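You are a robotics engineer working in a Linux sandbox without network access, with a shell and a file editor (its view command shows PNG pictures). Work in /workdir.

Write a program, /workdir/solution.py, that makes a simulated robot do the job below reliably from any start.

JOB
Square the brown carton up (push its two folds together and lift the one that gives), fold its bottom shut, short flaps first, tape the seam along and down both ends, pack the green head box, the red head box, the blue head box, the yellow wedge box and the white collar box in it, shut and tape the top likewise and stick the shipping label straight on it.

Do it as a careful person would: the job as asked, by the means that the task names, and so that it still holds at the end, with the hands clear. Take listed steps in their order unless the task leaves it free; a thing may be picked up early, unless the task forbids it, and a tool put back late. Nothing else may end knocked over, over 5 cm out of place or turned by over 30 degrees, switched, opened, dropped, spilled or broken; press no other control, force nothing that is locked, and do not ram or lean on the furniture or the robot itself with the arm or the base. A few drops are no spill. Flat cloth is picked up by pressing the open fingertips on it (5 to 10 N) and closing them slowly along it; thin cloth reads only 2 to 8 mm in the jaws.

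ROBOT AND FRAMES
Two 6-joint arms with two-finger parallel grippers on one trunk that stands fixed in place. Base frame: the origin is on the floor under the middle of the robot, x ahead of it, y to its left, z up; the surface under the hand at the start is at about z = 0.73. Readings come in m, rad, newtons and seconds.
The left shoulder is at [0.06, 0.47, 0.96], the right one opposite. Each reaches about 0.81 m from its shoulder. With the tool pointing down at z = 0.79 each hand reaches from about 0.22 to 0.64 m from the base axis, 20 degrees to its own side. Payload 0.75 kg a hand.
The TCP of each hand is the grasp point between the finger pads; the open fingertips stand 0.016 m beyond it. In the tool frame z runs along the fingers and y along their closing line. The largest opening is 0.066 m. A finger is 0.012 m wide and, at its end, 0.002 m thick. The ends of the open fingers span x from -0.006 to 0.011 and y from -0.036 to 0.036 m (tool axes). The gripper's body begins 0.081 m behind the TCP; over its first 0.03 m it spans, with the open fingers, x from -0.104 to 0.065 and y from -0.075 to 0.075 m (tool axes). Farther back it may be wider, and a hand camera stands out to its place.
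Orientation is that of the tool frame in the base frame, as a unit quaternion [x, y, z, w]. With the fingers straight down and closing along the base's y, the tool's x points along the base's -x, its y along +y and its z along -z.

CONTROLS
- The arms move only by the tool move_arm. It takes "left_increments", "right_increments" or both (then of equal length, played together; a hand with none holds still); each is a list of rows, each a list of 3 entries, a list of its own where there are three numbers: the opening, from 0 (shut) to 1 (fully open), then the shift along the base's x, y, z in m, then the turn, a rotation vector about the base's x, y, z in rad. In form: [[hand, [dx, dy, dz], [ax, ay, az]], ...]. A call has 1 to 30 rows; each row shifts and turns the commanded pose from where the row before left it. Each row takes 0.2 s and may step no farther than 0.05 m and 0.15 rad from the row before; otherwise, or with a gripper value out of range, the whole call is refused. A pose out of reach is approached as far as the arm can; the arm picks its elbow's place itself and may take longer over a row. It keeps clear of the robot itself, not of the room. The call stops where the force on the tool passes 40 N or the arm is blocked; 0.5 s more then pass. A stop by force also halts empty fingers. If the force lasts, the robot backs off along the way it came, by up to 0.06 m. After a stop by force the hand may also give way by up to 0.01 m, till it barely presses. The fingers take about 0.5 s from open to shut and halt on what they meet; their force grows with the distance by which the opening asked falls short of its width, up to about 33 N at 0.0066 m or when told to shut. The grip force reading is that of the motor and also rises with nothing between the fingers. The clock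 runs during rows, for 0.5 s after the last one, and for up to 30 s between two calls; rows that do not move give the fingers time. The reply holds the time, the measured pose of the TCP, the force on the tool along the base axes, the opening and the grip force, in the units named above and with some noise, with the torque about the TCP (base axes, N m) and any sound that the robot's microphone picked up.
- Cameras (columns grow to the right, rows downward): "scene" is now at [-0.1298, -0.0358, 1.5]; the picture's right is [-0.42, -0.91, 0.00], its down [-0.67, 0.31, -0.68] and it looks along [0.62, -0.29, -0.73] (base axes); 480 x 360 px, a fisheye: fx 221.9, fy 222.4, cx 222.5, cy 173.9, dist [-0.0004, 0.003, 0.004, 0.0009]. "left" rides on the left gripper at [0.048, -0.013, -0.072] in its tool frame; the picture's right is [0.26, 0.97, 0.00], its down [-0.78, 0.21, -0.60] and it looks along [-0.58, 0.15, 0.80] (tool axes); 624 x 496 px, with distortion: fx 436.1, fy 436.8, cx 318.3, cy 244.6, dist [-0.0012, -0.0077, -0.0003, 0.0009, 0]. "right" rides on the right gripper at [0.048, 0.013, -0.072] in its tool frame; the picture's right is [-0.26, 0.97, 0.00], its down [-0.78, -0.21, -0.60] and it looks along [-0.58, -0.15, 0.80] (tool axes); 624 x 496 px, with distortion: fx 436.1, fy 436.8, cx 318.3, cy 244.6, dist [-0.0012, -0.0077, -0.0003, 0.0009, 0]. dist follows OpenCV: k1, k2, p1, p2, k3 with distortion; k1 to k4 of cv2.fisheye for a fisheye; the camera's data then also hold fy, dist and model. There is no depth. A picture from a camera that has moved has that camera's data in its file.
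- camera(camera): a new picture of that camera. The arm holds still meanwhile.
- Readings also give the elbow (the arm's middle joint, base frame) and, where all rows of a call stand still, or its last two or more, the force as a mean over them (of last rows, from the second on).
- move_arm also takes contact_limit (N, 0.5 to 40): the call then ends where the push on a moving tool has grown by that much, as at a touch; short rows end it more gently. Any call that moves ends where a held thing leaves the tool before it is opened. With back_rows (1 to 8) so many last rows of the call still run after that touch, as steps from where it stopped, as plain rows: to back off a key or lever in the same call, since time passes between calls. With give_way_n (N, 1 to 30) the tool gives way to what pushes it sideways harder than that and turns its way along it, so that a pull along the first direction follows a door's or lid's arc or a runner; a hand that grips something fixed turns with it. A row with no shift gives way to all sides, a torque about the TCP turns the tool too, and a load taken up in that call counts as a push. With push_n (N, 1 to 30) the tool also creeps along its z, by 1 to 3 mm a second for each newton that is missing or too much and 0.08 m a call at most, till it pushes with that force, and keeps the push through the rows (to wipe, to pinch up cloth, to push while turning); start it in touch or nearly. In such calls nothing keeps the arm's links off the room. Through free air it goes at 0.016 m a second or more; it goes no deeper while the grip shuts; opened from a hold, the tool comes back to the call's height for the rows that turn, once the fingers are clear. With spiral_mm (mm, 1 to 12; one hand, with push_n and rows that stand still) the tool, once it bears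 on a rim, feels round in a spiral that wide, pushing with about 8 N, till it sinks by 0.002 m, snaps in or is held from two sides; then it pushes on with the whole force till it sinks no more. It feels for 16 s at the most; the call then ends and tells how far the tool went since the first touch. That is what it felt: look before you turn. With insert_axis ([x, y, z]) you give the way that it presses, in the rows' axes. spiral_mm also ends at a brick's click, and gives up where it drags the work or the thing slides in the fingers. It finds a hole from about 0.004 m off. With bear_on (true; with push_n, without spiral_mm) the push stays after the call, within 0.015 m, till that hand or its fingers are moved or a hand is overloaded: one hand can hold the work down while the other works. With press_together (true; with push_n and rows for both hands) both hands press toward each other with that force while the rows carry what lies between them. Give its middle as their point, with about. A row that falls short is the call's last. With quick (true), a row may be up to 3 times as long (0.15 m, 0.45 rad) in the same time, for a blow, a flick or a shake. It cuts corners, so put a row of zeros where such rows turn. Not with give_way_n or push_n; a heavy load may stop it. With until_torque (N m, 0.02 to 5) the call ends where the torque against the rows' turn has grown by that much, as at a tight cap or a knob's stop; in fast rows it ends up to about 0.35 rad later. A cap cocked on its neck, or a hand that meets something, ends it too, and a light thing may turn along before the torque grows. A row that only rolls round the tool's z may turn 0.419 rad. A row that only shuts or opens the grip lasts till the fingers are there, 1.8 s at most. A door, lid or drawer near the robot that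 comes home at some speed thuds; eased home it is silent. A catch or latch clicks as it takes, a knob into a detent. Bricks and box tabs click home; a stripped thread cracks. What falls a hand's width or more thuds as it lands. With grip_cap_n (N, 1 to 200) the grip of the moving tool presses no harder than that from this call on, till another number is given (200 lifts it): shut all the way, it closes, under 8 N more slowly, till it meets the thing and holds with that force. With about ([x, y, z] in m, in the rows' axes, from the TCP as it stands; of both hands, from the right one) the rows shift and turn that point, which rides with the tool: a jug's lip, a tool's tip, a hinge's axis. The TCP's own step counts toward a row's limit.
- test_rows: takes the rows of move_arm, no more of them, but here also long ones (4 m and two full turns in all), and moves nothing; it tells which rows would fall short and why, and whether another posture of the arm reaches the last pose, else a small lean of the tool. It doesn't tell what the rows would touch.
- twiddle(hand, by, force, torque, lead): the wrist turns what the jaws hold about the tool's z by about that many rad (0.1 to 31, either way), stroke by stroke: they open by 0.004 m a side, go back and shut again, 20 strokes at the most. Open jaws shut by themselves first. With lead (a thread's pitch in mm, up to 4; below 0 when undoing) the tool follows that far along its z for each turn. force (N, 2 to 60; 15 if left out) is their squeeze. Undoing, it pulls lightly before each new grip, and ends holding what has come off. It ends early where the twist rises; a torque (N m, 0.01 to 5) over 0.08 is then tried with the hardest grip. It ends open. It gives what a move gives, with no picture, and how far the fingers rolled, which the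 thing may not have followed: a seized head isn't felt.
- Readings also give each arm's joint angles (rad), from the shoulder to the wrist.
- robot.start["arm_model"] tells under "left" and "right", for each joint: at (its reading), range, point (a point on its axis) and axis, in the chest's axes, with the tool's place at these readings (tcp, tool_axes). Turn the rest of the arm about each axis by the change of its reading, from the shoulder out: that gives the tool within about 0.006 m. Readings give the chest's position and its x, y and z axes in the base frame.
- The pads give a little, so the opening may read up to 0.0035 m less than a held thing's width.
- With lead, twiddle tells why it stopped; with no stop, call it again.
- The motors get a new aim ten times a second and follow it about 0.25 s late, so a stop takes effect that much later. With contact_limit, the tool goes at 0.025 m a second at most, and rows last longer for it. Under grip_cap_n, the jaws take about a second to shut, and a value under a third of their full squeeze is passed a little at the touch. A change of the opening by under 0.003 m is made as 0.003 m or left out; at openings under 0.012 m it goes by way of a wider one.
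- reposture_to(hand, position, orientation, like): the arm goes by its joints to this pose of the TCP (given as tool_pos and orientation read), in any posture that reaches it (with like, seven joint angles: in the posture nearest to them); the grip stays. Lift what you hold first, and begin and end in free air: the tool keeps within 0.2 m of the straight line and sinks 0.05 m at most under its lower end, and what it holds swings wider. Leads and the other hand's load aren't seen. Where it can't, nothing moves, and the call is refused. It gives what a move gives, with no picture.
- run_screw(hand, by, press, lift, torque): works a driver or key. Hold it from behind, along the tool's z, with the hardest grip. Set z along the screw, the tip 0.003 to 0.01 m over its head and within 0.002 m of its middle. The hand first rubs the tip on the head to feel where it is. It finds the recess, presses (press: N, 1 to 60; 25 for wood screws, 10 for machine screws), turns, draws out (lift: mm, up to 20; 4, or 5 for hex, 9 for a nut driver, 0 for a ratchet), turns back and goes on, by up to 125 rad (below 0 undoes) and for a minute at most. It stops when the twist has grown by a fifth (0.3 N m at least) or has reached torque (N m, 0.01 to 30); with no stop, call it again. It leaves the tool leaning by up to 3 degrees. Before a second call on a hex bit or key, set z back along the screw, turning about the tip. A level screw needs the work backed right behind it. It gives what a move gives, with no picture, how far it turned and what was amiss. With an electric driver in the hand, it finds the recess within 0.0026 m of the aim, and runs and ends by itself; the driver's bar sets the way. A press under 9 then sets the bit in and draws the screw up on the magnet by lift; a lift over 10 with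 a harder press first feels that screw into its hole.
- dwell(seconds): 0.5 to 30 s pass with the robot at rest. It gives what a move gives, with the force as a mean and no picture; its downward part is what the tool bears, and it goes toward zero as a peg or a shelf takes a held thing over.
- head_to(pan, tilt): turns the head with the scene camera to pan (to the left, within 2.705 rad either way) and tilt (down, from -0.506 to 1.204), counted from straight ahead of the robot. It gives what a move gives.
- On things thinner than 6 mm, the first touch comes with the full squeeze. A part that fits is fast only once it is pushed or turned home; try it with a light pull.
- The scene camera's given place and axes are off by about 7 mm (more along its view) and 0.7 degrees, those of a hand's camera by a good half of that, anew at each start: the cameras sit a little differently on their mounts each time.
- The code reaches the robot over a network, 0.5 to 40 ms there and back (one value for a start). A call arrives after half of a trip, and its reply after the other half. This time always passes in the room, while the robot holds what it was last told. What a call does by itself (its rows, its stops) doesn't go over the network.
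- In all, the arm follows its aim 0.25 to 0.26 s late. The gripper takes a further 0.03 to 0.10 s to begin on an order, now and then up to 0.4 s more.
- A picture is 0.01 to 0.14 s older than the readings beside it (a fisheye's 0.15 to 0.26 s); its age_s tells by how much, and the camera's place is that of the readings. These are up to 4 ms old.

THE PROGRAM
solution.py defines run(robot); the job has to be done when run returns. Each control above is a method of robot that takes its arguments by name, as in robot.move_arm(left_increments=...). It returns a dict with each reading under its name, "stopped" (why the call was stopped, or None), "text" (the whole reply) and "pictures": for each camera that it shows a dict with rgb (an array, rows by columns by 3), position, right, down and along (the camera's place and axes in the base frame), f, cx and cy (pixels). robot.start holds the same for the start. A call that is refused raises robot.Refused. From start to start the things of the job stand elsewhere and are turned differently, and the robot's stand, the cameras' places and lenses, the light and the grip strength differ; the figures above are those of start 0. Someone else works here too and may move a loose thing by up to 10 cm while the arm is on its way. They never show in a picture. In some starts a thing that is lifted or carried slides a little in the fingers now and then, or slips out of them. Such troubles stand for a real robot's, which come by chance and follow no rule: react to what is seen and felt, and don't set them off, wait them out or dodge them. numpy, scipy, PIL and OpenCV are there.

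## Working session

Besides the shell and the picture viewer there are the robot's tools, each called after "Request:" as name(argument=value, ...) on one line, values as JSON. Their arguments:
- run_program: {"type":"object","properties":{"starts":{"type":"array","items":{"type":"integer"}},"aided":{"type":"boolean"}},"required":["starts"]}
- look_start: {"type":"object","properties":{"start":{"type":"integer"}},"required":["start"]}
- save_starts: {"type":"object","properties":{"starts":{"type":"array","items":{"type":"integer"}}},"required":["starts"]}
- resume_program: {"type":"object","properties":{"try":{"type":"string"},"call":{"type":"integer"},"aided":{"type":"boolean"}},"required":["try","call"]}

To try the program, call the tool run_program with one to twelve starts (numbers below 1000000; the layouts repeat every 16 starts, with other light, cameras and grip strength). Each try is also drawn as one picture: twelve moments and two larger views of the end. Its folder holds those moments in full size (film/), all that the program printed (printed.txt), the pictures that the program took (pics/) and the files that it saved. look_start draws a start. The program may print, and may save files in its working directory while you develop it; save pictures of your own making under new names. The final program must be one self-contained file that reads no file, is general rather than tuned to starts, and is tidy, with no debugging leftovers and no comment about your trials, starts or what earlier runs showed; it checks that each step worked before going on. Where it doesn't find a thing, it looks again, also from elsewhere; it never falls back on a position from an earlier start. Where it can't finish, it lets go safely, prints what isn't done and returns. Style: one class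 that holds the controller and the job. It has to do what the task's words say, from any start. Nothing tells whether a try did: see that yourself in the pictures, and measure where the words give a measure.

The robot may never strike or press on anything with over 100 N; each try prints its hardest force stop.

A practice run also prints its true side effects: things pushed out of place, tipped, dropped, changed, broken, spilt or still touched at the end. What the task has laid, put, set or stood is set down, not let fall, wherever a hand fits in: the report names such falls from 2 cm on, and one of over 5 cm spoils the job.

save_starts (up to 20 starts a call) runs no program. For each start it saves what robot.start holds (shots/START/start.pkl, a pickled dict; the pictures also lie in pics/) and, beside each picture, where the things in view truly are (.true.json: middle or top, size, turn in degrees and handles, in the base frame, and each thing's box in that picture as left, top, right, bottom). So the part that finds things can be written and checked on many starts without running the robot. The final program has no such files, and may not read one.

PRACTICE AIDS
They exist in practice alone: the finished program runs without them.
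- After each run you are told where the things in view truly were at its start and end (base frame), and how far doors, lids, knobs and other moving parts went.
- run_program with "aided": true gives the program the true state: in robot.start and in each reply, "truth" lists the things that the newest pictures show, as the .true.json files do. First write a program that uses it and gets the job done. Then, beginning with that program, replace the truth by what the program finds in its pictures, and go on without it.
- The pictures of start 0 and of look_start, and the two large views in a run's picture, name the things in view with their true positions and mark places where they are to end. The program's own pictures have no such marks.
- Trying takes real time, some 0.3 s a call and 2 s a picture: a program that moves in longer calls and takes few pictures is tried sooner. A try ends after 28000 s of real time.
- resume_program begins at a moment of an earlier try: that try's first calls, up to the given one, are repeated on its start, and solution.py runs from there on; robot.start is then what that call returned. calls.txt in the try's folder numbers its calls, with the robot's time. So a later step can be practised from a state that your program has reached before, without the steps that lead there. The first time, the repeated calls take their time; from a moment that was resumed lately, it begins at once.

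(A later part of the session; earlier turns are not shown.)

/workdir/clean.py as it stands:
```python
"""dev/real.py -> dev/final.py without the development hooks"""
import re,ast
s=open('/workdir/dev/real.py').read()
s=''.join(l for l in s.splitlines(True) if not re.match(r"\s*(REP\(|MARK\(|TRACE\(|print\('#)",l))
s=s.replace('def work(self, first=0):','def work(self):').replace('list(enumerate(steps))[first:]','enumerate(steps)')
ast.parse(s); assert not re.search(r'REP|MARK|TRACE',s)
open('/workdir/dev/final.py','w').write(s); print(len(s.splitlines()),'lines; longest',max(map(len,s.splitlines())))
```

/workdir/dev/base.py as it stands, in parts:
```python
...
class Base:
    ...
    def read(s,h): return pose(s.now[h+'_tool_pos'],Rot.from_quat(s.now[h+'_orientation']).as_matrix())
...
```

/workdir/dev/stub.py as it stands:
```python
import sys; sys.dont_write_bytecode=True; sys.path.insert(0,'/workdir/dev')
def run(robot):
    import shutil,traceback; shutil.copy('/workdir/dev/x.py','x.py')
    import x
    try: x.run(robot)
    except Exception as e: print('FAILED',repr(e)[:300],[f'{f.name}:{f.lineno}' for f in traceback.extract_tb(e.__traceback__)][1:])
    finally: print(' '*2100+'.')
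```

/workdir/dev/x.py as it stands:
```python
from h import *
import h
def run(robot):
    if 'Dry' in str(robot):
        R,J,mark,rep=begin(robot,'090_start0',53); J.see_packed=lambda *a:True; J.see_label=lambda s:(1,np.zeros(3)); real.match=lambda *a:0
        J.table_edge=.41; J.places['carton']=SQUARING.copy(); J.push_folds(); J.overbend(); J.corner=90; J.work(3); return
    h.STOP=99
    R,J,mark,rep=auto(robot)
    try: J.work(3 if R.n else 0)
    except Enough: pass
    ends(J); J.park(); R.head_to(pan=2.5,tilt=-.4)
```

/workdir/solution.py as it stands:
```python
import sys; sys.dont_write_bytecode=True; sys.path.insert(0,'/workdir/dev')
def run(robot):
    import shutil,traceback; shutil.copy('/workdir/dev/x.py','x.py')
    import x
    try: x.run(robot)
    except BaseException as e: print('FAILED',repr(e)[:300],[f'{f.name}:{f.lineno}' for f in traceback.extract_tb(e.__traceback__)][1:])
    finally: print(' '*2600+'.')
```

```bash
cd /workdir && cat src/70_square.py src/85_pack.py src/90_label.py
```

```text
    # Squaring the carton.

    @staticmethod
    def dragging(hand, point, start, end):
        """The path of a fingertip that stays on one point of the flat carton."""
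        path = []
        for share in np.linspace(0, 1, 5):
            spot = apply(flat(start + share * (end - start)), point)
            reach = (spot - SHOULDER[hand])[:2]
            tilt = np.interp(np.linalg.norm(reach), (.3, .55), (-10, 11))
            path.append(tip_at(spot, aim(bearing(reach), tilt, bearing(reach))))
        return path

    def drag(self, points, start, end):
        paths = {hand: self.dragging(hand, point, start, end) for hand, point in points.items()}
        for hand in paths:
            self.grip[hand] = 0.
            self.go(hand, shifted(paths[hand][0], UP * .06), room=.02)
        self.glide({hand: path[0] for hand, path in paths.items()}, speed=.06)
        if not self.move({hand: self.goal[hand] for hand in paths}, wait=8, push_n=11):
            self.move({hand: path[1:] for hand, path in paths.items()}, speed=.04, push_n=11)
        REP('dragged')
        self.glide({hand: shifted(self.goal[hand], UP * .07) for hand in paths}, speed=.1)
        self.places['carton'] = end

    def pulls(self, start):
        """Pulls of the right hand on the flat carton's left end, each with its cost and where the carton trails to."""
        ring = [(x, y, .005) for x in np.linspace(-.26, .11, 14) for y in (-.124, .124)]
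        ring += [(x, y, .005) for x in (-.26, .11) for y in np.linspace(-.1, .1, 8)]
        others = self.obstacles('carton')
        for side, way, length in product((-.1, 0, .1), range(45, 181, 15), (.04, .08, .12)):
            point, step = np.array([.09, side, .011]), rz(way) @ X * length
            heading = start[2] + 1300 * abs(side) * np.cross(rz(start[2]) @ unit(point + X * .075), step)[2]
            end = np.r_[(apply(flat(start), point) + step - rz(heading) @ point)[:2], heading]
            swept = np.vstack([apply(flat(start + share * (end - start)), ring) for share in (.25, .5, .75, 1)])
            room = min(distances(swept, others[1:]).min(), swept[:, 0].min() - .135, .015)
            if self.ease('right', self.dragging('right', point, start, end), others) > 0:
                yield np.linalg.norm((end - SQUARING) * (1, 1, .004)) - 10 * room, point, end

    def lay_out_carton(self):
        """Drags the flat carton to where both hands can square it."""
        for _ in range(8):
            self.seek('carton')
            place = self.places['carton']
            place[2] = 90 + wrap(place[2] - 90)
            if np.linalg.norm((place - SQUARING) / (.012, .015, 4)) < 1.2:
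                return
            points = [point for point in ((.09, side, .011) for side in (.06, .03, 0, -.03))
                      if self.ease('left', self.dragging('left', point, place, SQUARING)) > 0]
            if points:
                self.drag({'left': points[0], 'right': (-.12, 0, .015)}, place, SQUARING)
            else:
                pulls = sorted(self.pulls(place), key=lambda pull: pull[0])
                require(pulls, 'the flat carton cannot be reached')
                _, point, end = pulls[0]
                self.drag({'right': point}, place, end)
                self.park('right')
        raise RuntimeError('the flat carton could not be laid out')

    def backstop(self, tilt, out=0., lift=0.):
        """The left fingertip on the table before the left fold."""
        return flat(self.places['carton']) @ tip_at((LENGTH / 2 + .004 + out, 0, lift), aim(180, tilt, -90))

    def set_backstop(self, tilt):
        """Presses the left fingertip on the table a little before the fold; returns the table's height as felt."""
        self.grip['left'] = 0.
        self.go('left', self.backstop(tilt, .018, .06))
        self.glide({'left': self.backstop(tilt, .009, .014)}, speed=.1)
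        floor = -self.touch('left', self.backstop(tilt, .009)) - .003
        self.glide({'left': self.backstop(tilt, .009, floor)}, speed=.04, push={'left': -UP * 5})
        return floor

    def push_folds(self):
        """Pushes the flat carton's folds together, nearly as hard as the arms allow, and lifts the right one as it gives."""
        base, scale = flat(self.places['carton']), 1.

        def finger(corner, lift, out=0.):
            point = (-LENGTH / 2 - WIDTH * cos(corner) - .004 - out, 0, WIDTH * (sin(corner) - sin(2)) + lift)
            return base @ tip_at(point, aim(0, np.interp(corner, (10, 32), (17, 25)), 90))

        floor = self.set_backstop(31)
        self.grip['right'] = 0.
        self.go('right', finger(2, .06, .012))
        self.glide({'right': finger(2, .014, .01)}, speed=.1)
        level = .004 - self.touch('right', finger(2, 0, .01))
        self.glide({'right': finger(2, level, .01)})
        self.settle('right', within=.0015, tries=2)
        REP('ready')
        for corner, force in PUSHES:
            # The left tip yields a little, or it would ride up over the fold.
            pushes = {'left': -base[:3, 0] * max(force * scale - 8, 0) - UP * 4, 'right': base[:3, 0] * force * scale}
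            if self.move({'left': self.backstop(31 if corner < 48 else 48, .006, floor),
                          'right': finger(corner, level - .00008 * corner)}, speed=.04, turn=.3, push=pushes):
                break
            if corner == 2:
                felt = max(np.linalg.norm(self.reply[hand + '_wrist_force']) for hand in HANDS)
                scale = np.clip(scale * (34 - 1.3 * (26 - force)) / felt, .8, 1.3) if force > 10 else 1.
            REP(f'{corner} {force} {scale:.2f}')
        else:
            self.glide({'right': [finger(corner, level) for corner in (70, 55, 40)]}, speed=.06)
        self.glide({'left': [self.backstop(48, .02, .01), self.backstop(48, .06, .07)],
                    'right': [shifted(self.goal['right'], step - base[:3, 0] * .05) for step in (0, UP * .08)]}, speed=.08)
        self.corner = 30.

    def overbend(self):
        """Bends the half-open carton well past square, so that it springs back to square."""
        base = flat(self.places['carton'])
        along = base[:3, 0]

        def fork(corner, lift=0., out=0.):
            """One finger behind the right fold, and the other's tip on the upper wall."""
            x = JAW - out - LENGTH / 2 - WIDTH * cos(corner) - BOARD * sin(corner)
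            return base @ tip_at((x, 0, 2 * BOARD + WIDTH * sin(corner) + lift), aim(0, 13, 90), TIP + Y * JAW / 2)

        floor = self.set_backstop(48)
        self.grip['right'], self.contact['right'] = 1., TIP - Y * JAW / 2 - UP * .01
        self.go('right', fork(self.corner, .05, .02))
        self.glide({'right': fork(self.corner, .003, .018)}, speed=.08)
        self.settle('right', within=.003, tries=1)
        self.places['carton'][:2] += along[:2] * .009  # it slides up to the left fingertip
        base = flat(self.places['carton'])
        for corner in np.linspace(self.corner, 95, 5):
            self.glide({'left': self.backstop(48, -.004, floor), 'right': fork(corner, .002)},
                       speed=.05, push={'left': -UP * 5, 'right': along * 8})
            REP(round(corner))
        self.glide({'right': fork(97)}, speed=.04, push={'right': along * 4 - UP * 10})
        self.glide({'left': [self.backstop(48, .05, .01), self.backstop(48, .12, .1)]})
        REP('left gone')
        self.move({'right': [fork(corner) for corner in range(100, 136, 5)]}, speed=.05,
                  push={'right': along * 3 - UP * 8})
        REP('135')
        self.move({'right': fork(137)}, push={'right': along * 9 - UP * 21}, wait=5)
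        REP('max')
        self.glide({'right': [fork(corner, .002) for corner in range(135, 89, -5)] + [fork(90, .05, .01)]}, speed=.06)
        self.contact['right'], self.corner = TIP, 84.
        self.glide({'right': fork(90, .07, .14)})

    def square(self):
        for _ in range(6):
            if self.corner < 12:
                self.corner = 2.
                self.lay_out_carton()
                MARK('laid')
                self.push_folds()
            else:
                self.overbend()
            self.see_carton(doubt=.008, corner=30)
            MARK('opened')
            if abs(self.corner - 90) < 12:
                return
        raise RuntimeError('the carton could not be squared')

    # Packing.

    def stowing(self, hand, name):
        """The poses by which a hand takes a box down into the carton."""
        _, lane, lean, under = LANES[name]
        rim, side = self.rim(), np.sign(lean)
        edge = side * self.sizes[name][1] / 2
        end = (rim @ pose((HAND_LANE, lane - edge, under + .005 - HEIGHT), rx(lean))
               @ pose((0, edge, GRIP_HEIGHTS[name]), aim(90 + 90 * SIDE[hand], PACKING_TILT)))

        def over(height, tilt):
            return shifted(end, UP * (TABLE + height - end[2, 3]) - rim[:3, 1] * side * .015) @ turned(ry(-tilt))

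        return [over(.205, 12), over(.13, 4), over(.08 + under, 0), shifted(end, UP * .012), end]

    def see_packed(self, hand, name):
        """Tells whether a box lies in the carton."""
        def model(place):
            return box_layers(name, self.sizes[name], place, TABLE + .007 + under)

        left, lane, _, under = LANES[name]
        middle = apply(self.rim(), (left, lane, under + .035 - HEIGHT))
        self.grip[hand] = 1.
        self.go(hand, eye_at(hand, middle, .29, self.rim()[:3, :3] @ aim(90 + 90 * SIDE[hand], -5)), room=.015)
        view, place = self.look(hand), np.r_[middle[:2], self.places['carton'][2]]
        place = search([view], model, place, (.025, .025, 20))
        print('#packed', name, round(match(view, model(place)), 2), (apply(inverse(self.rim()), [*place[:2], 0])[:2] * 1000).round())
        return match(view, model(place)) > .35

    def pack(self, name):
        if name in self.packed:
            return
        for attempt in range(4):
            hand = self.pick(name, lambda place: self.packing_grips(name, place))
            if hand:
                break
            require(attempt < 3 and self.free_up(name), f'the {TITLES[name]} cannot be reached')
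        above, *entry, end = self.stowing(hand, name)
        self.go(hand, above, room=.015)
        self.settle(hand, within=.003, tries=2)
        self.glide({hand: entry}, speed=.1)
        self.settle(hand, tries=2)
        REP('low')
        self.glide({hand: shifted(end, -UP * .002)}, speed=.04)
        self.let_go(hand, self.sizes[name][1] + .008)
        REP('open')
        self.glide({hand: [shifted(end, UP * .04), entry[0], above]}, speed=.1)
        require(self.see_packed(hand, name), f'the {TITLES[name]} is not to be seen in the carton')
        self.packed.append(name)

    # The label. Its x leads away from the loose end, which is pinched with the jaws one above the other.

    @staticmethod
    def pinches(label, yaw, roll, stops):
        """Tool poses for a label's pose; a stop tells how far back and up the pinch is, and how it is pitched."""
        return [label @ tip_at((-.04 - back, -.015 * sin(yaw), up), ry(pitch / cos(yaw)) @ aim(yaw, 90, roll))
                for back, up, pitch in stops]

    def label_ways(self, place, carton):
        """Ways to take the label and to lay it on a flap of the carton, the least oblique first."""
        top, standing = flat(carton, self.rim()[2, 3]), [self.outline('carton', carton)]
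        others = self.obstacles('carton', 'label')
        for yaw, hand, pitch, roll in product((0, 10, -10, 20, -20, 30, -30, 40, -40), HANDS[::-1], (14, 20), (90, -90)):
            taking = self.pinches(flat(place, TABLE + FEEDER[2]), yaw, roll, [(*stop, pitch) for stop in PEELING])
            if self.ease(hand, taking, others + standing, .03, room=.006) > .03:
                for turn, side in product((0, 180), (-1, 1)):
                    seat = pose(Y * side * .034, rz(turn))
                    laying = self.pinches(top @ seat, yaw, roll, LAYING)
                    if self.ease(hand, laying, others + [self.outline('label', place)], .01, room=.006) > .03:
                        yield hand, yaw, roll, taking, seat

    def make_way_for_label(self):
        """Pushes the carton aside if it keeps both hands from the label; returns a way to take that."""
        for _ in range(3):
            carton = self.places['carton']
            trials = [np.r_[apply(flat(carton), -X * shift)[:2], carton[2]] for shift in (0, .09, .12, .14)]
            ends = [apply(flat(trial), [(-LENGTH / 2, y, .03) for y in np.linspace(-WIDTH / 2, WIDTH / 2, 5)]) for trial in trials]
            ways = [next(self.label_ways(self.places['label'], trial), None)
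                    if trial is trials[0] or distances(end, self.obstacles('carton')).min() > .015 else None
                    for trial, end in zip(trials, ends)]
            require(any(ways), 'the label cannot be reached')
            best = min(range(4), key=lambda k: abs(ways[k][1]) + 25 * (k > 0) if ways[k] else 999)
            if best == 0:
                return ways[0]
            self.nudge(trials[best])
        raise RuntimeError('the carton could not be pushed out of the way')

    def see_label(self, seat):
        """How well the label is seen on the carton, and its shift and turn from its seat."""
        def model(x):
            return [('paper', placed(self.rim() @ seat @ flat(x, .002), [slab((*LABEL, .0002))]))]

        view = self.look('scene')
        x = search([view], model, np.zeros(3), (.02, .02, 15), 3)
        x = fit([view], model, x, (.01, .01, 10))[0]
        print('#label', round(match(view, model(x)), 2), (x * (1000, 1000, 1)).round(1))
        return match(view, model(x)), x

    def take_label(self):
        """Peels the label off the feeder and holds it over the carton; returns the hand."""
        for _ in range(4):
            self.park()
            self.seek('label')
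            hand = self.make_way_for_label()[0]
            self.park(OTHER[hand])
            self.refind(self.peer(hand, apply(flat(self.places['label']), (-.02, 0, FEEDER[2])), .22), 'label')
            ways = self.label_ways(self.places['label'], self.places['carton'])
            way = next((way for way in ways if way[0] == hand), None)
            if way is None:
                continue
            _, yaw, roll, (before, pinch, *peeling), seat = way
            print('#way', hand, yaw, roll, seat[1, 3], seat[0, 0])
            self.grip[hand] = .5
            self.go(hand, before, room=.012)
            self.settle(hand)
            self.glide({hand: pinch}, speed=.05)
            self.settle(hand, tries=2)
            self.jaws(hand, 0)
            if not self.move({hand: peeling}, speed=.04):
                self.held[hand] = 'label', yaw, roll, seat
                label = inverse(self.pinches(pose(), yaw, roll, [(0, 0, 0)])[0])
                self.load[hand] = np.array([[*apply(label, (x, y, -.006 - .2 * (x + .02))), .028]
                                            for x in (-.02, .03) for y in (-.02, .02)])
                self.go(hand, self.pinches(self.rim() @ seat, yaw, roll, LAYING)[0], room=.015)
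                if match(self.look('scene'), self.layers('label', self.places['label'])[:1]) < .35:
                    return hand
            self.let_go(hand, JAW)
        raise RuntimeError('the label could not be taken')

    def lay_label(self):
        """Lays the label on a top flap, and again if it is seen to lie askew."""
        hand = next((hand for hand in HANDS if self.held[hand]), None) or self.take_label()
        _, yaw, roll, seat = self.held[hand]
        aimed = self.rim() @ seat
        for attempt in range(3):
            above, *down, out = self.pinches(aimed, yaw, roll, LAYING)
            self.glide({hand: above})
            self.settle(hand, within=.003, tries=2)
            self.glide({hand: down}, speed=.04)
            REP('laid')
            score, off = self.see_label(seat)
            if score < .5 or attempt == 2 or np.linalg.norm(off / (.02, .008, 3)) < 1:
                break
            self.glide({hand: down[::-1] + [above]}, speed=.04)
            aimed = aimed @ inverse(flat(off, 0))
        self.glide({hand: shifted(down[-1], -UP * .007)}, speed=.03)
        self.let_go(hand, .008)
        self.seat = seat
        self.glide({hand: [shifted(blend(down[-1], out, .6), -UP * .007), out, shifted(out, UP * .06)]}, speed=.04)

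    def stick_label(self):
        if self.seat is None:
            self.lay_label()
        MARK('label laid')
        score, off = self.see_label(self.seat)
        require(score > .5, 'the label does not lie on the carton')
        label, hand = self.rim() @ self.seat @ flat(off, 0), 'right'

        def fingers(x, up=.001):
            return tip_at(apply(label, (x, 0, up)), aim(self.places['carton'][2], 10))

        self.park('left')
        self.grip[hand] = .04 / JAW
        for end in (.05, -.05):
            self.go(hand, fingers(0, .02))
            self.settle(hand, within=.003, tries=1)
            self.touch(hand, fingers(0), doubt=.012)
            self.glide({hand: self.goal[hand]}, push_n=7, wait=4)
            REP('pressed')
            self.glide({hand: shifted(self.goal[hand], label[:3, 0] * end)}, speed=.025, push_n=7, wait=2)
            REP('smoothed')
            self.lift_off(hand)
        self.park()
        self.see_carton(doubt=.006)
        score, off = self.see_label(self.seat)
        require(score > .5 and abs(off[2]) < 8, 'the label does not lie straight on the carton')
```

```bash
cd /workdir && cp solution.py dev/stub.py && python3 clean.py && cp dev/final.py solution.py && python3 - <<'E'
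import ast,sys
src=open('/workdir/solution.py').read(); t=ast.parse(src)
# unused locals / globals
import collections
names=collections.Counter(n.id for n in ast.walk(t) if isinstance(n,ast.Name) and isinstance(n.ctx,ast.Load))
attrs=collections.Counter(n.attr for n in ast.walk(t) if isinstance(n,ast.Attribute) and isinstance(n.ctx,ast.Load))
for n in t.body:
    if isinstance(n,ast.FunctionDef) and not names[n.name]: print('unused fn',n.name)
    if isinstance(n,ast.Assign):
        for k in ast.walk(n.targets[0]):
            if isinstance(k,ast.Name) and not names[k.id]: print('unused const',k.id)
    if isinstance(n,ast.ClassDef):
        for m in n.body:
            if isinstance(m,ast.FunctionDef) and not attrs[m.name]: print('unused method',m.name)
        for k in ast.walk(n):
            if isinstance(k,ast.Attribute) and isinstance(k.ctx,ast.Store) and not attrs[k.attr]: print('unused attr',k.attr)
for fn in ast.walk(t):
    if isinstance(fn,ast.FunctionDef):
        st={k.id for k in ast.walk(fn) if isinstance(k,ast.Name) and isinstance(k.ctx,ast.Store)}|{a.arg for a in fn.args.args}
        ld={k.id for k in ast.walk(fn) if isinstance(k,ast.Name) and isinstance(k.ctx,ast.Load)}
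        u=st-ld-{'_','self'}
        if u: print(fn.name,u)
print([ (i+1,len(l)) for i,l in enumerate(src.split('\n')) if len(l)>125])
E
```

```text
2158 lines; longest 134
unused method __init__
[(412, 126), (990, 134), (1045, 131), (1161, 131), (1442, 127), (1447, 126), (1516, 126), (1765, 126), (1772, 126), (1918, 131)]
```

Request:
run_program(starts=[104,106,111,96,97,98,99,100,101,103,105,107])

```text
start 104: the program ran to its end; ended at 1345 s after 768 calls; force stops 0; side effects: none; picture: runs/101_start104/film.png
truly, at the start (base frame, m): brown carton middle [0.402, -0.188, 0.732], turned -89.0 degrees; green head box middle [0.259, -0.036, 0.745], turned -161.0 degrees; brown carton inside top [0.36, -0.188, 0.808], turned -89.0 degrees; red head box middle [0.386, 0.082, 0.746], turned 122.0 degrees; blue head box middle [0.439, -0.013, 0.747], turned -169.0 degrees; yellow wedge box middle [0.369, 0.233, 0.745], turned 162.0 degrees; white collar box middle [0.525, 0.169, 0.744], turned -179.0 degrees; shipping label middle [0.553, -0.187, 0.805], turned -88.0 degrees; brown carton front bottom flap middle [0.316, -0.189, 0.732], turned to 0.0 degrees (shut 90.0, open 0.0); brown carton left bottom flap middle [0.319, -0.153, 0.738], turned to 0.0 degrees (shut 90.0, open 0.0); brown carton left wall middle [0.402, -0.152, 0.738], turned to 2.0 degrees (shut 90.0, open 0.0); brown carton back bottom flap middle [0.318, -0.339, 0.741], turned to 0.0 degrees (shut 90.0, open 0.0); brown carton back wall middle [0.404, -0.337, 0.741], turned to 178.0 degrees (shut 90.0, open 0.0); brown carton left top flap middle [0.484, -0.151, 0.738], turned to 0.0 degrees (shut 90.0, open 0.0); brown carton front top flap middle [0.489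, -0.187, 0.732], turned to 0.0 degrees (shut 90.0, open 0.0); brown carton back top flap middle [0.49, -0.336, 0.741], turned to 0.0 degrees (shut 90.0, open 0.0)
truly, at the end (base frame, m): brown carton middle [0.401, -0.356, 0.78], turned -82.0 degrees; brown carton inside top [0.325, -0.367, 0.738], turned -82.0 degrees; white collar box middle [0.364, -0.342, 0.783], turned 102.0 degrees; shipping label middle [0.358, -0.362, 0.83], turned 9.0 degrees; brown carton right top flap middle [0.335, -0.444, 0.82], turned to 96.9 degrees (shut 90.0, open 0.0); brown carton right wall middle [0.342, -0.481, 0.78], turned to 87.5 degrees (shut 90.0, open 0.0); red tape gun middle [0.43, -0.608, 0.759], turned 19.0 degrees; brown carton back top flap middle [0.288, -0.379, 0.828], turned to 90.0 degrees (shut 90.0, open 0.0); brown carton back wall middle [0.25, -0.385, 0.78], turned to 92.5 degrees (shut 90.0, open 0.0); brown carton right bottom flap middle [0.335, -0.444, 0.735], turned to 89.7 degrees (shut 90.0, open 0.0); brown carton front top flap middle [0.363, -0.362, 0.828], turned to 90.3 degrees (shut 90.0, open 0.0)
truly, parts that move: brown carton front bottom flap turns from 90 (shut) to 0 (open) degrees: 0 at the start, -1.5 to 90.5 on the way, 90.1 at the end; brown carton left bottom flap turns from 90 (shut) to 0 (open) degrees: 0 at the start, 0 to 159 on the way, 89.7 at the end; brown carton left wall turns from 90 (shut) to 0 (open) degrees: 2 at the start, 2 to 135.1 on the way, 87.5 at the end; brown carton back bottom flap turns from 90 (shut) to 0 (open) degrees: 0 at the start, 0 to 90.6 on the way, 90 at the end; brown carton back wall turns from 90 (shut) to 0 (open) degrees: 178 at the start, 45 to 178 on the way, 92.5 at the end; brown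 carton left top flap turns from 90 (shut) to 0 (open) degrees: 0 at the start, 0 to 108.6 on the way, 90 at the end; brown carton front top flap turns from 90 (shut) to 0 (open) degrees: 0 at the start, -59 to 90.8 on the way, 90.3 at the end; brown carton back top flap turns from 90 (shut) to 0 (open) degrees: 0 at the start, -61.6 to 90.5 on the way, 90 at the end
Trouble with taping the bottom: the tape did not take
The carton is packed, taped and labelled.

start 106: the program ran to its end; ended at 1024 s after 568 calls; force stops 0; side effects: none; picture: runs/101_start106/film.png
truly, at the start (base frame, m): green head box middle [0.35, 0.132, 0.745], turned 152.0 degrees; brown carton inside top [0.355, -0.127, 0.808], turned -110.0 degrees; red head box middle [0.233, 0.079, 0.746], turned 100.0 degrees; blue head box middle [0.433, 0.043, 0.747], turned -9.0 degrees; yellow wedge box middle [0.398, 0.31, 0.745], turned -114.0 degrees; white collar box middle [0.583, 0.162, 0.744], turned -91.0 degrees; shipping label middle [0.571, -0.014, 0.805], turned -126.0 degrees; brown carton back wall middle [0.344, -0.283, 0.741], turned to 178.0 degrees (shut 90.0, open 0.0); brown carton left wall middle [0.406, -0.108, 0.738], turned to 2.0 degrees (shut 90.0, open 0.0); brown carton back bottom flap middle [0.263, -0.254, 0.741], turned to 0.0 degrees (shut 90.0, open 0.0); brown carton front bottom flap middle [0.313, -0.113, 0.732], turned to 0.0 degrees (shut 90.0, open 0.0); brown carton back top flap middle [0.425, -0.312, 0.741], turned to 0.0 degrees (shut 90.0, open 0.0); brown carton left bottom flap middle [0.329, -0.081, 0.738], turned to 0.0 degrees (shut 90.0, open 0.0); brown carton front top flap middle [0.476, -0.171, 0.732],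 turned to 0.0 degrees (shut 90.0, open 0.0); brown carton left top flap middle [0.484, -0.136, 0.738], turned to 0.0 degrees (shut 90.0, open 0.0); label feeder middle [0.592, -0.029, 0.767], turned -126.0 degrees
truly, at the end (base frame, m): shipping label middle [0.327, -0.226, 0.83], turned -166.0 degrees; red tape gun middle [0.442, -0.565, 0.759], turned -12.0 degrees
truly, parts that move: brown carton back wall turns from 90 (shut) to 0 (open) degrees: 178 at the start, 45 to 178 on the way, 91.2 at the end; brown carton left wall turns from 90 (shut) to 0 (open) degrees: 2 at the start, 2 to 135.1 on the way, 88.8 at the end; brown carton back bottom flap turns from 90 (shut) to 0 (open) degrees: 0 at the start, 0 to 90.8 on the way, 90.1 at the end; brown carton front bottom flap turns from 90 (shut) to 0 (open) degrees: 0 at the start, -1.5 to 90.9 on the way, 90.1 at the end; brown carton back top flap turns from 90 (shut) to 0 (open) degrees: 0 at the start, -72.1 to 90.4 on the way, 90 at the end; brown carton left bottom flap turns from 90 (shut) to 0 (open) degrees: 0 at the start, 0 to 158.2 on the way, 89.7 at the end; brown carton front top flap turns from 90 (shut) to 0 (open) degrees: 0 at the start, -60.7 to 90.7 on the way, 90.3 at the end; brown carton left top flap turns from 90 (shut) to 0 (open) degrees: 0 at the start, 0 to 103.7 on the way, 90 at the end
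The carton is packed, taped and labelled.

start 111: the program ran to its end; ended at 1151 s after 653 calls; force stops 0; side effects: none; picture: runs/101_start111/film.png
truly, at the start (base frame, m): brown carton middle [0.336, -0.105, 0.732], turned -92.0 degrees; green head box middle [0.388, 0.061, 0.745], turned -172.0 degrees; brown carton inside top [0.294, -0.103, 0.808], turned -92.0 degrees; red head box middle [0.276, 0.172, 0.746], turned 170.0 degrees; blue head box middle [0.382, 0.269, 0.747], turned -6.0 degrees; yellow wedge box middle [0.412, 0.146, 0.745], turned 132.0 degrees; white collar box middle [0.524, -0.172, 0.744], turned 42.0 degrees; shipping label middle [0.618, 0.073, 0.805], turned -64.0 degrees; brown carton back wall middle [0.33, -0.254, 0.741], turned to 178.0 degrees (shut 90.0, open 0.0); brown carton back top flap middle [0.417, -0.257, 0.741], turned to 0.0 degrees (shut 90.0, open 0.0); brown carton back bottom flap middle [0.244, -0.251, 0.741], turned to 0.0 degrees (shut 90.0, open 0.0); brown carton front top flap middle [0.422, -0.108, 0.732], turned to 0.0 degrees (shut 90.0, open 0.0); brown carton left wall middle [0.337, -0.069, 0.738], turned to 2.0 degrees (shut 90.0, open 0.0); brown carton left top flap middle [0.42, -0.072, 0.738], turned to 0.0 degrees (shut 90.0, open 0.0); brown carton left bottom flap middle [0.255, -0.066, 0.738], turned to 0.0 degrees (shut 90.0, open 0.0); red tape gun middle [0.414, -0.507, 0.759], turned 9.0 degrees
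truly, at the end (base frame, m): brown carton middle [0.376, -0.213, 0.78], turned -79.0 degrees; shipping label middle [0.33, -0.225, 0.83], turned 8.0 degrees; red tape gun middle [0.418, -0.5, 0.759], turned 21.0 degrees
truly, parts that move: brown carton back wall turns from 90 (shut) to 0 (open) degrees: 178 at the start, 45 to 178 on the way, 92.5 at the end; brown carton back top flap turns from 90 (shut) to 0 (open) degrees: 0 at the start, -61.6 to 90.4 on the way, 90 at the end; brown carton back bottom flap turns from 90 (shut) to 0 (open) degrees: 0 at the start, 0 to 90.5 on the way, 90 at the end; brown carton front top flap turns from 90 (shut) to 0 (open) degrees: 0 at the start, -58 to 90.5 on the way, 90.3 at the end; brown carton left wall turns from 90 (shut) to 0 (open) degrees: 2 at the start, 2 to 135.1 on the way, 87.5 at the end; brown carton left top flap turns from 90 (shut) to 0 (open) degrees: 0 at the start, -0.4 to 97.9 on the way, 90 at the end; brown carton left bottom flap turns from 90 (shut) to 0 (open) degrees: 0 at the start, 0 to 157.8 on the way, 89.7 at the end; brown carton front bottom flap turns from 90 (shut) to 0 (open) degrees: 0 at the start, 0 to 90.5 on the way, 90 at the end
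Trouble with packing the blue box: a move was cut short (stopped in row 3 (left hand): the held thing left the tool; the commanded pose is now the measured one)
The carton is packed, taped and labelled.

start 96: the program ran to its end; ended at 946 s after 608 calls; force stops 0; side effects: none; picture: runs/101_start96/film.png
truly, at the start (base frame, m): green head box middle [0.464, 0.138, 0.745], turned -101.0 degrees; brown carton inside top [0.313, -0.14, 0.808], turned -90.0 degrees; red head box middle [0.269, 0.167, 0.746], turned -108.0 degrees; blue head box middle [0.437, 0.229, 0.747], turned -171.0 degrees; yellow wedge box middle [0.625, 0.069, 0.745], turned 177.0 degrees; white collar box middle [0.55, 0.196, 0.744], turned 10.0 degrees; shipping label middle [0.585, -0.045, 0.805], turned -90.0 degrees; brown carton left wall middle [0.355, -0.105, 0.738], turned to 2.0 degrees (shut 90.0, open 0.0); brown carton left bottom flap middle [0.273, -0.105, 0.738], turned to 0.0 degrees (shut 90.0, open 0.0); brown carton front bottom flap middle [0.269, -0.14, 0.732], turned to 0.0 degrees (shut 90.0, open 0.0); brown carton left top flap middle [0.437, -0.105, 0.738], turned to 0.0 degrees (shut 90.0, open 0.0); brown carton front top flap middle [0.441, -0.14, 0.732], turned to 0.0 degrees (shut 90.0, open 0.0); brown carton back wall middle [0.355, -0.29, 0.741], turned to 178.0 degrees (shut 90.0, open 0.0); brown carton back bottom flap middle [0.269, -0.29, 0.741], turned to 0.0 degrees (shut 90.0, open 0.0); brown carton back top flap middle [0.441, -0.29, 0.741], turned to 0.0 degrees (shut 90.0, open 0.0); label feeder middle [0.611, -0.045, 0.767], turned -90.0 degrees
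truly, at the end (base frame, m): brown carton middle [0.363, -0.066, 0.78], turned -85.0 degrees; green head box middle [0.238, -0.072, 0.751], turned -81.0 degrees; brown carton inside top [0.287, -0.073, 0.738], turned -85.0 degrees; red head box middle [0.335, -0.057, 0.754], turned -84.0 degrees; blue head box middle [0.287, -0.066, 0.755], turned 98.0 degrees; yellow wedge box middle [0.675, 0.074, 0.745], turned 178.0 degrees; white collar box middle [0.557, 0.186, 0.744], turned -1.0 degrees; shipping label middle [0.585, -0.045, 0.805], turned -90.0 degrees; red tape gun middle [0.435, -0.635, 0.759], turned 0.0 degrees
truly, parts that move: brown carton left wall turns from 90 (shut) to 0 (open) degrees: 2 at the start, 2 to 135 on the way, 87.5 at the end; brown carton left bottom flap turns from 90 (shut) to 0 (open) degrees: 0 at the start, 0 to 157.3 on the way, 89.9 at the end; brown carton front bottom flap turns from 90 (shut) to 0 (open) degrees: 0 at the start, -2.8 to 90.5 on the way, 90.3 at the end; brown carton left top flap turns from 90 (shut) to 0 (open) degrees: 0 at the start, 0 to 0 on the way, 0 at the end; brown carton front top flap turns from 90 (shut) to 0 (open) degrees: 0 at the start, -60.8 to 3.7 on the way, -34.2 at the end; brown carton back wall turns from 90 (shut) to 0 (open) degrees: 178 at the start, 45 to 178 on the way, 92.5 at the end; brown carton back bottom flap turns from 90 (shut) to 0 (open) degrees: 0 at the start, 0 to 90.5 on the way, 90.2 at the end; brown carton back top flap turns from 90 (shut) to 0 (open) degrees: 0 at the start, -61.7 to 5.9 on the way, -34.5 at the end
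Trouble with packing the yellow box: the yellow box cannot be reached
Trouble with packing the yellow box: the yellow box cannot be reached
Trouble with packing the yellow box: the yellow box cannot be reached
Trouble with packing the yellow box: the yellow box cannot be reached
Trouble with packing the yellow box: the yellow box cannot be reached
Not done: packing the yellow box, packing the white box, folding the top shut, taping the top, sticking the label on, putting the tape gun back

start 97: the program ran to its end; ended at 1021 s after 569 calls; force stops 0; side effects: none; picture: runs/101_start97/film.png
truly, at the start (base frame, m): brown carton middle [0.399, -0.112, 0.732], turned -81.0 degrees; green head box middle [0.565, 0.11, 0.745], turned -137.0 degrees; brown carton inside top [0.357, -0.118, 0.808], turned -81.0 degrees; red head box middle [0.257, 0.096, 0.746], turned 177.0 degrees; blue head box middle [0.283, 0.256, 0.747], turned -116.0 degrees; yellow wedge box middle [0.432, 0.091, 0.745], turned -81.0 degrees; white collar box middle [0.49, 0.265, 0.744], turned -105.0 degrees; shipping label middle [0.575, -0.041, 0.805], turned -110.0 degrees; brown carton back wall middle [0.423, -0.26, 0.741], turned to 178.0 degrees (shut 90.0, open 0.0); brown carton back bottom flap middle [0.338, -0.273, 0.741], turned to 0.0 degrees (shut 90.0, open 0.0); brown carton front bottom flap middle [0.314, -0.125, 0.732], turned to 0.0 degrees (shut 90.0, open 0.0); brown carton left wall middle [0.393, -0.077, 0.738], turned to 2.0 degrees (shut 90.0, open 0.0); brown carton left bottom flap middle [0.312, -0.09, 0.738], turned to 0.0 degrees (shut 90.0, open 0.0); brown carton back top flap middle [0.508, -0.246, 0.741], turned to 0.0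 degrees (shut 90.0, open 0.0); brown carton front top flap middle [0.484, -0.098, 0.732], turned to 0.0 degrees (shut 90.0, open 0.0); brown carton left top flap middle [0.475, -0.064, 0.738], turned to 0.0 degrees (shut 90.0, open 0.0)
truly, at the end (base frame, m): shipping label middle [0.329, -0.236, 0.83], turned -167.0 degrees; red tape gun middle [0.406, -0.498, 0.759], turned 12.0 degrees
truly, parts that move: brown carton back wall turns from 90 (shut) to 0 (open) degrees: 178 at the start, 45 to 178 on the way, 91.8 at the end; brown carton back bottom flap turns from 90 (shut) to 0 (open) degrees: 0 at the start, -0.1 to 90.6 on the way, 90 at the end; brown carton front bottom flap turns from 90 (shut) to 0 (open) degrees: 0 at the start, -3.3 to 90.5 on the way, 90 at the end; brown carton left wall turns from 90 (shut) to 0 (open) degrees: 2 at the start, 2 to 135.1 on the way, 88.2 at the end; brown carton left bottom flap turns from 90 (shut) to 0 (open) degrees: 0 at the start, 0 to 156.7 on the way, 89.7 at the end; brown carton back top flap turns from 90 (shut) to 0 (open) degrees: 0 at the start, -66.3 to 90.4 on the way, 90 at the end; brown carton front top flap turns from 90 (shut) to 0 (open) degrees: 0 at the start, -58.5 to 90.7 on the way, 90.3 at the end; brown carton left top flap turns from 90 (shut) to 0 (open) degrees: 0 at the start, 0 to 100 on the way, 90 at the end
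The carton is packed, taped and labelled.

start 98: the program ran to its end; ended at 1060 s after 606 calls; force stops 1, the hardest at 48 N; side effects: none; picture: runs/101_start98/film.png
truly, at the start (base frame, m): brown carton middle [0.359, -0.201, 0.732], turned -106.0 degrees; green head box middle [0.277, -0.02, 0.745], turned -10.0 degrees; brown carton inside top [0.318, -0.19, 0.808], turned -106.0 degrees; red head box middle [0.249, 0.096, 0.746], turned 74.0 degrees; blue head box middle [0.425, 0.232, 0.747], turned 42.0 degrees; yellow wedge box middle [0.349, 0.128, 0.745], turned 24.0 degrees; white collar box middle [0.393, 0.036, 0.744], turned -47.0 degrees; shipping label middle [0.579, -0.057, 0.805], turned -120.0 degrees; brown carton left wall middle [0.368, -0.167, 0.738], turned to 2.0 degrees (shut 90.0, open 0.0); brown carton left bottom flap middle [0.289, -0.145, 0.738], turned to 0.0 degrees (shut 90.0, open 0.0); brown carton front bottom flap middle [0.276, -0.178, 0.732], turned to 0.0 degrees (shut 90.0, open 0.0); brown carton back wall middle [0.318, -0.345, 0.741], turned to 178.0 degrees (shut 90.0, open 0.0); brown carton left top flap middle [0.448, -0.19, 0.738], turned to 0.0 degrees (shut 90.0, open 0.0); brown carton front top flap middle [0.442, -0.224, 0.732], turned to 0.0 degrees (shut 90.0, open 0.0); brown carton back bottom flap middle [0.235, -0.322, 0.741], turned to 0.0 degrees (shut 90.0, open 0.0); brown carton back top flap middle [0.401, -0.369, 0.741], turned to 0.0 degrees (shut 90.0, open 0.0)
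truly, at the end (base frame, m): shipping label middle [0.318, -0.233, 0.83], turned -169.0 degrees; red tape gun middle [0.428, -0.612, 0.759], turned 22.0 degrees
truly, parts that move: brown carton left wall turns from 90 (shut) to 0 (open) degrees: 2 at the start, 2 to 135.1 on the way, 87.5 at the end; brown carton left bottom flap turns from 90 (shut) to 0 (open) degrees: 0 at the start, 0 to 158.8 on the way, 89.7 at the end; brown carton front bottom flap turns from 90 (shut) to 0 (open) degrees: 0 at the start, -1.5 to 90.5 on the way, 90 at the end; brown carton back wall turns from 90 (shut) to 0 (open) degrees: 178 at the start, 45 to 178 on the way, 92.5 at the end; brown carton left top flap turns from 90 (shut) to 0 (open) degrees: 0 at the start, 0 to 108.1 on the way, 90 at the end; brown carton front top flap turns from 90 (shut) to 0 (open) degrees: 0 at the start, -60.7 to 90.4 on the way, 90.3 at the end; brown carton back bottom flap turns from 90 (shut) to 0 (open) degrees: 0 at the start, 0 to 90.5 on the way, 90 at the end; brown carton back top flap turns from 90 (shut) to 0 (open) degrees: 0 at the start, -64.8 to 90.4 on the way, 90.1 at the end
The carton is packed, taped and labelled.

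start 99: the program ran to its end; ended at 765 s after 438 calls; force stops 3, the hardest at 55 N; side effects: order gun is still touched; picture: runs/101_start99/film.png
truly, at the start (base frame, m): brown carton middle [0.301, -0.178, 0.732], turned -97.0 degrees; green head box middle [0.254, 0.004, 0.745], turned 74.0 degrees; brown carton inside top [0.259, -0.173, 0.808], turned -97.0 degrees; red head box middle [0.273, 0.137, 0.746], turned 47.0 degrees; blue head box middle [0.414, 0.128, 0.747], turned 111.0 degrees; yellow wedge box middle [0.505, 0.055, 0.745], turned 75.0 degrees; white collar box middle [0.543, 0.177, 0.744], turned -119.0 degrees; shipping label middle [0.575, -0.07, 0.805], turned -121.0 degrees; brown carton left wall middle [0.305, -0.143, 0.738], turned to 2.0 degrees (shut 90.0, open 0.0); brown carton left top flap middle [0.387, -0.153, 0.738], turned to 0.0 degrees (shut 90.0, open 0.0); brown carton front top flap middle [0.387, -0.188, 0.732], turned to 0.0 degrees (shut 90.0, open 0.0); brown carton left bottom flap middle [0.223, -0.133, 0.738], turned to 0.0 degrees (shut 90.0, open 0.0); brown carton back wall middle [0.283, -0.327, 0.741], turned to 178.0 degrees (shut 90.0, open 0.0); brown carton back top flap middle [0.369, -0.337, 0.741], turned to 0.0 degrees (shut 90.0, open 0.0); brown carton back bottom flap middle [0.197, -0.317, 0.741], turned to 0.0 degrees (shut 90.0, open 0.0); label feeder middle [0.597, -0.084, 0.767], turned -121.0 degrees
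truly, at the end (base frame, m): brown carton middle [0.228, -0.092, 0.854], turned -90.0 degrees; green head box middle [0.403, 0.313, 0.745], turned 31.0 degrees; brown carton inside top [0.305, -0.092, 0.896], turned -90.0 degrees; red head box middle [0.282, 0.237, 0.746], turned 1.0 degrees; blue head box middle [0.438, 0.185, 0.747], turned 120.0 degrees; yellow wedge box middle [0.505, 0.261, 0.745], turned 61.0 degrees; white collar box middle [0.614, 0.111, 0.744], turned -119.0 degrees; shipping label middle [0.575, -0.07, 0.805], turned -121.0 degrees; red tape gun middle [0.251, -0.433, 0.799], turned -48.0 degrees
truly, parts that move: brown carton left wall turns from 90 (shut) to 0 (open) degrees: 2 at the start, 2 to 135.1 on the way, 92.4 at the end; brown carton left top flap turns from 90 (shut) to 0 (open) degrees: 0 at the start, 0 to 0 on the way, 0 at the end; brown carton front top flap turns from 90 (shut) to 0 (open) degrees: 0 at the start, -2.7 to 5.1 on the way, -0.9 at the end; brown carton left bottom flap turns from 90 (shut) to 0 (open) degrees: 0 at the start, 0 to 158.1 on the way, 95.5 at the end; brown carton back wall turns from 90 (shut) to 0 (open) degrees: 178 at the start, 45 to 178 on the way, 92.6 at the end; brown carton back top flap turns from 90 (shut) to 0 (open) degrees: 0 at the start, -0.5 to 5.4 on the way, 0.8 at the end; brown carton back bottom flap turns from 90 (shut) to 0 (open) degrees: 0 at the start, 0 to 90.5 on the way, 51.3 at the end; brown carton front bottom flap turns from 90 (shut) to 0 (open) degrees: 0 at the start, 0 to 90.5 on the way, 52.8 at the end
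Trouble with laying the things out: the left hand was stopped on its way (stopped in row 4 (left hand): the held thing left the tool; the commanded pose is now the measured one)
Trouble with taping the bottom: the right hand was stopped on its way (stopped in row 7 (right hand): the held thing left the tool; the commanded pose is now the measured one)
Trouble with taping the bottom: the right hand was stopped on its way (stopped in row 11 (right hand): the held thing left the tool; the commanded pose is now the measured one)
Trouble with taping the bottom: the tape gun could not be picked up
Trouble with taping the bottom: a move was cut short (stopped in row 1 (right hand): the force on the tool passed its limit at 41 N (the readings are from after the stop); the commanded pose is now the measured one)
Trouble with taping the bottom: the tape gun could not be picked up
Not done: taping the bottom, standing the carton upright, packing the green box, packing the red box, packing the blue box, packing the yellow box, packing the white box, folding the top shut, taping the top, sticking the label on, putting the tape gun back

start 100: the program ran to its end; ended at 1595 s after 892 calls; force stops 0; side effects: none; picture: runs/101_start100/film.png
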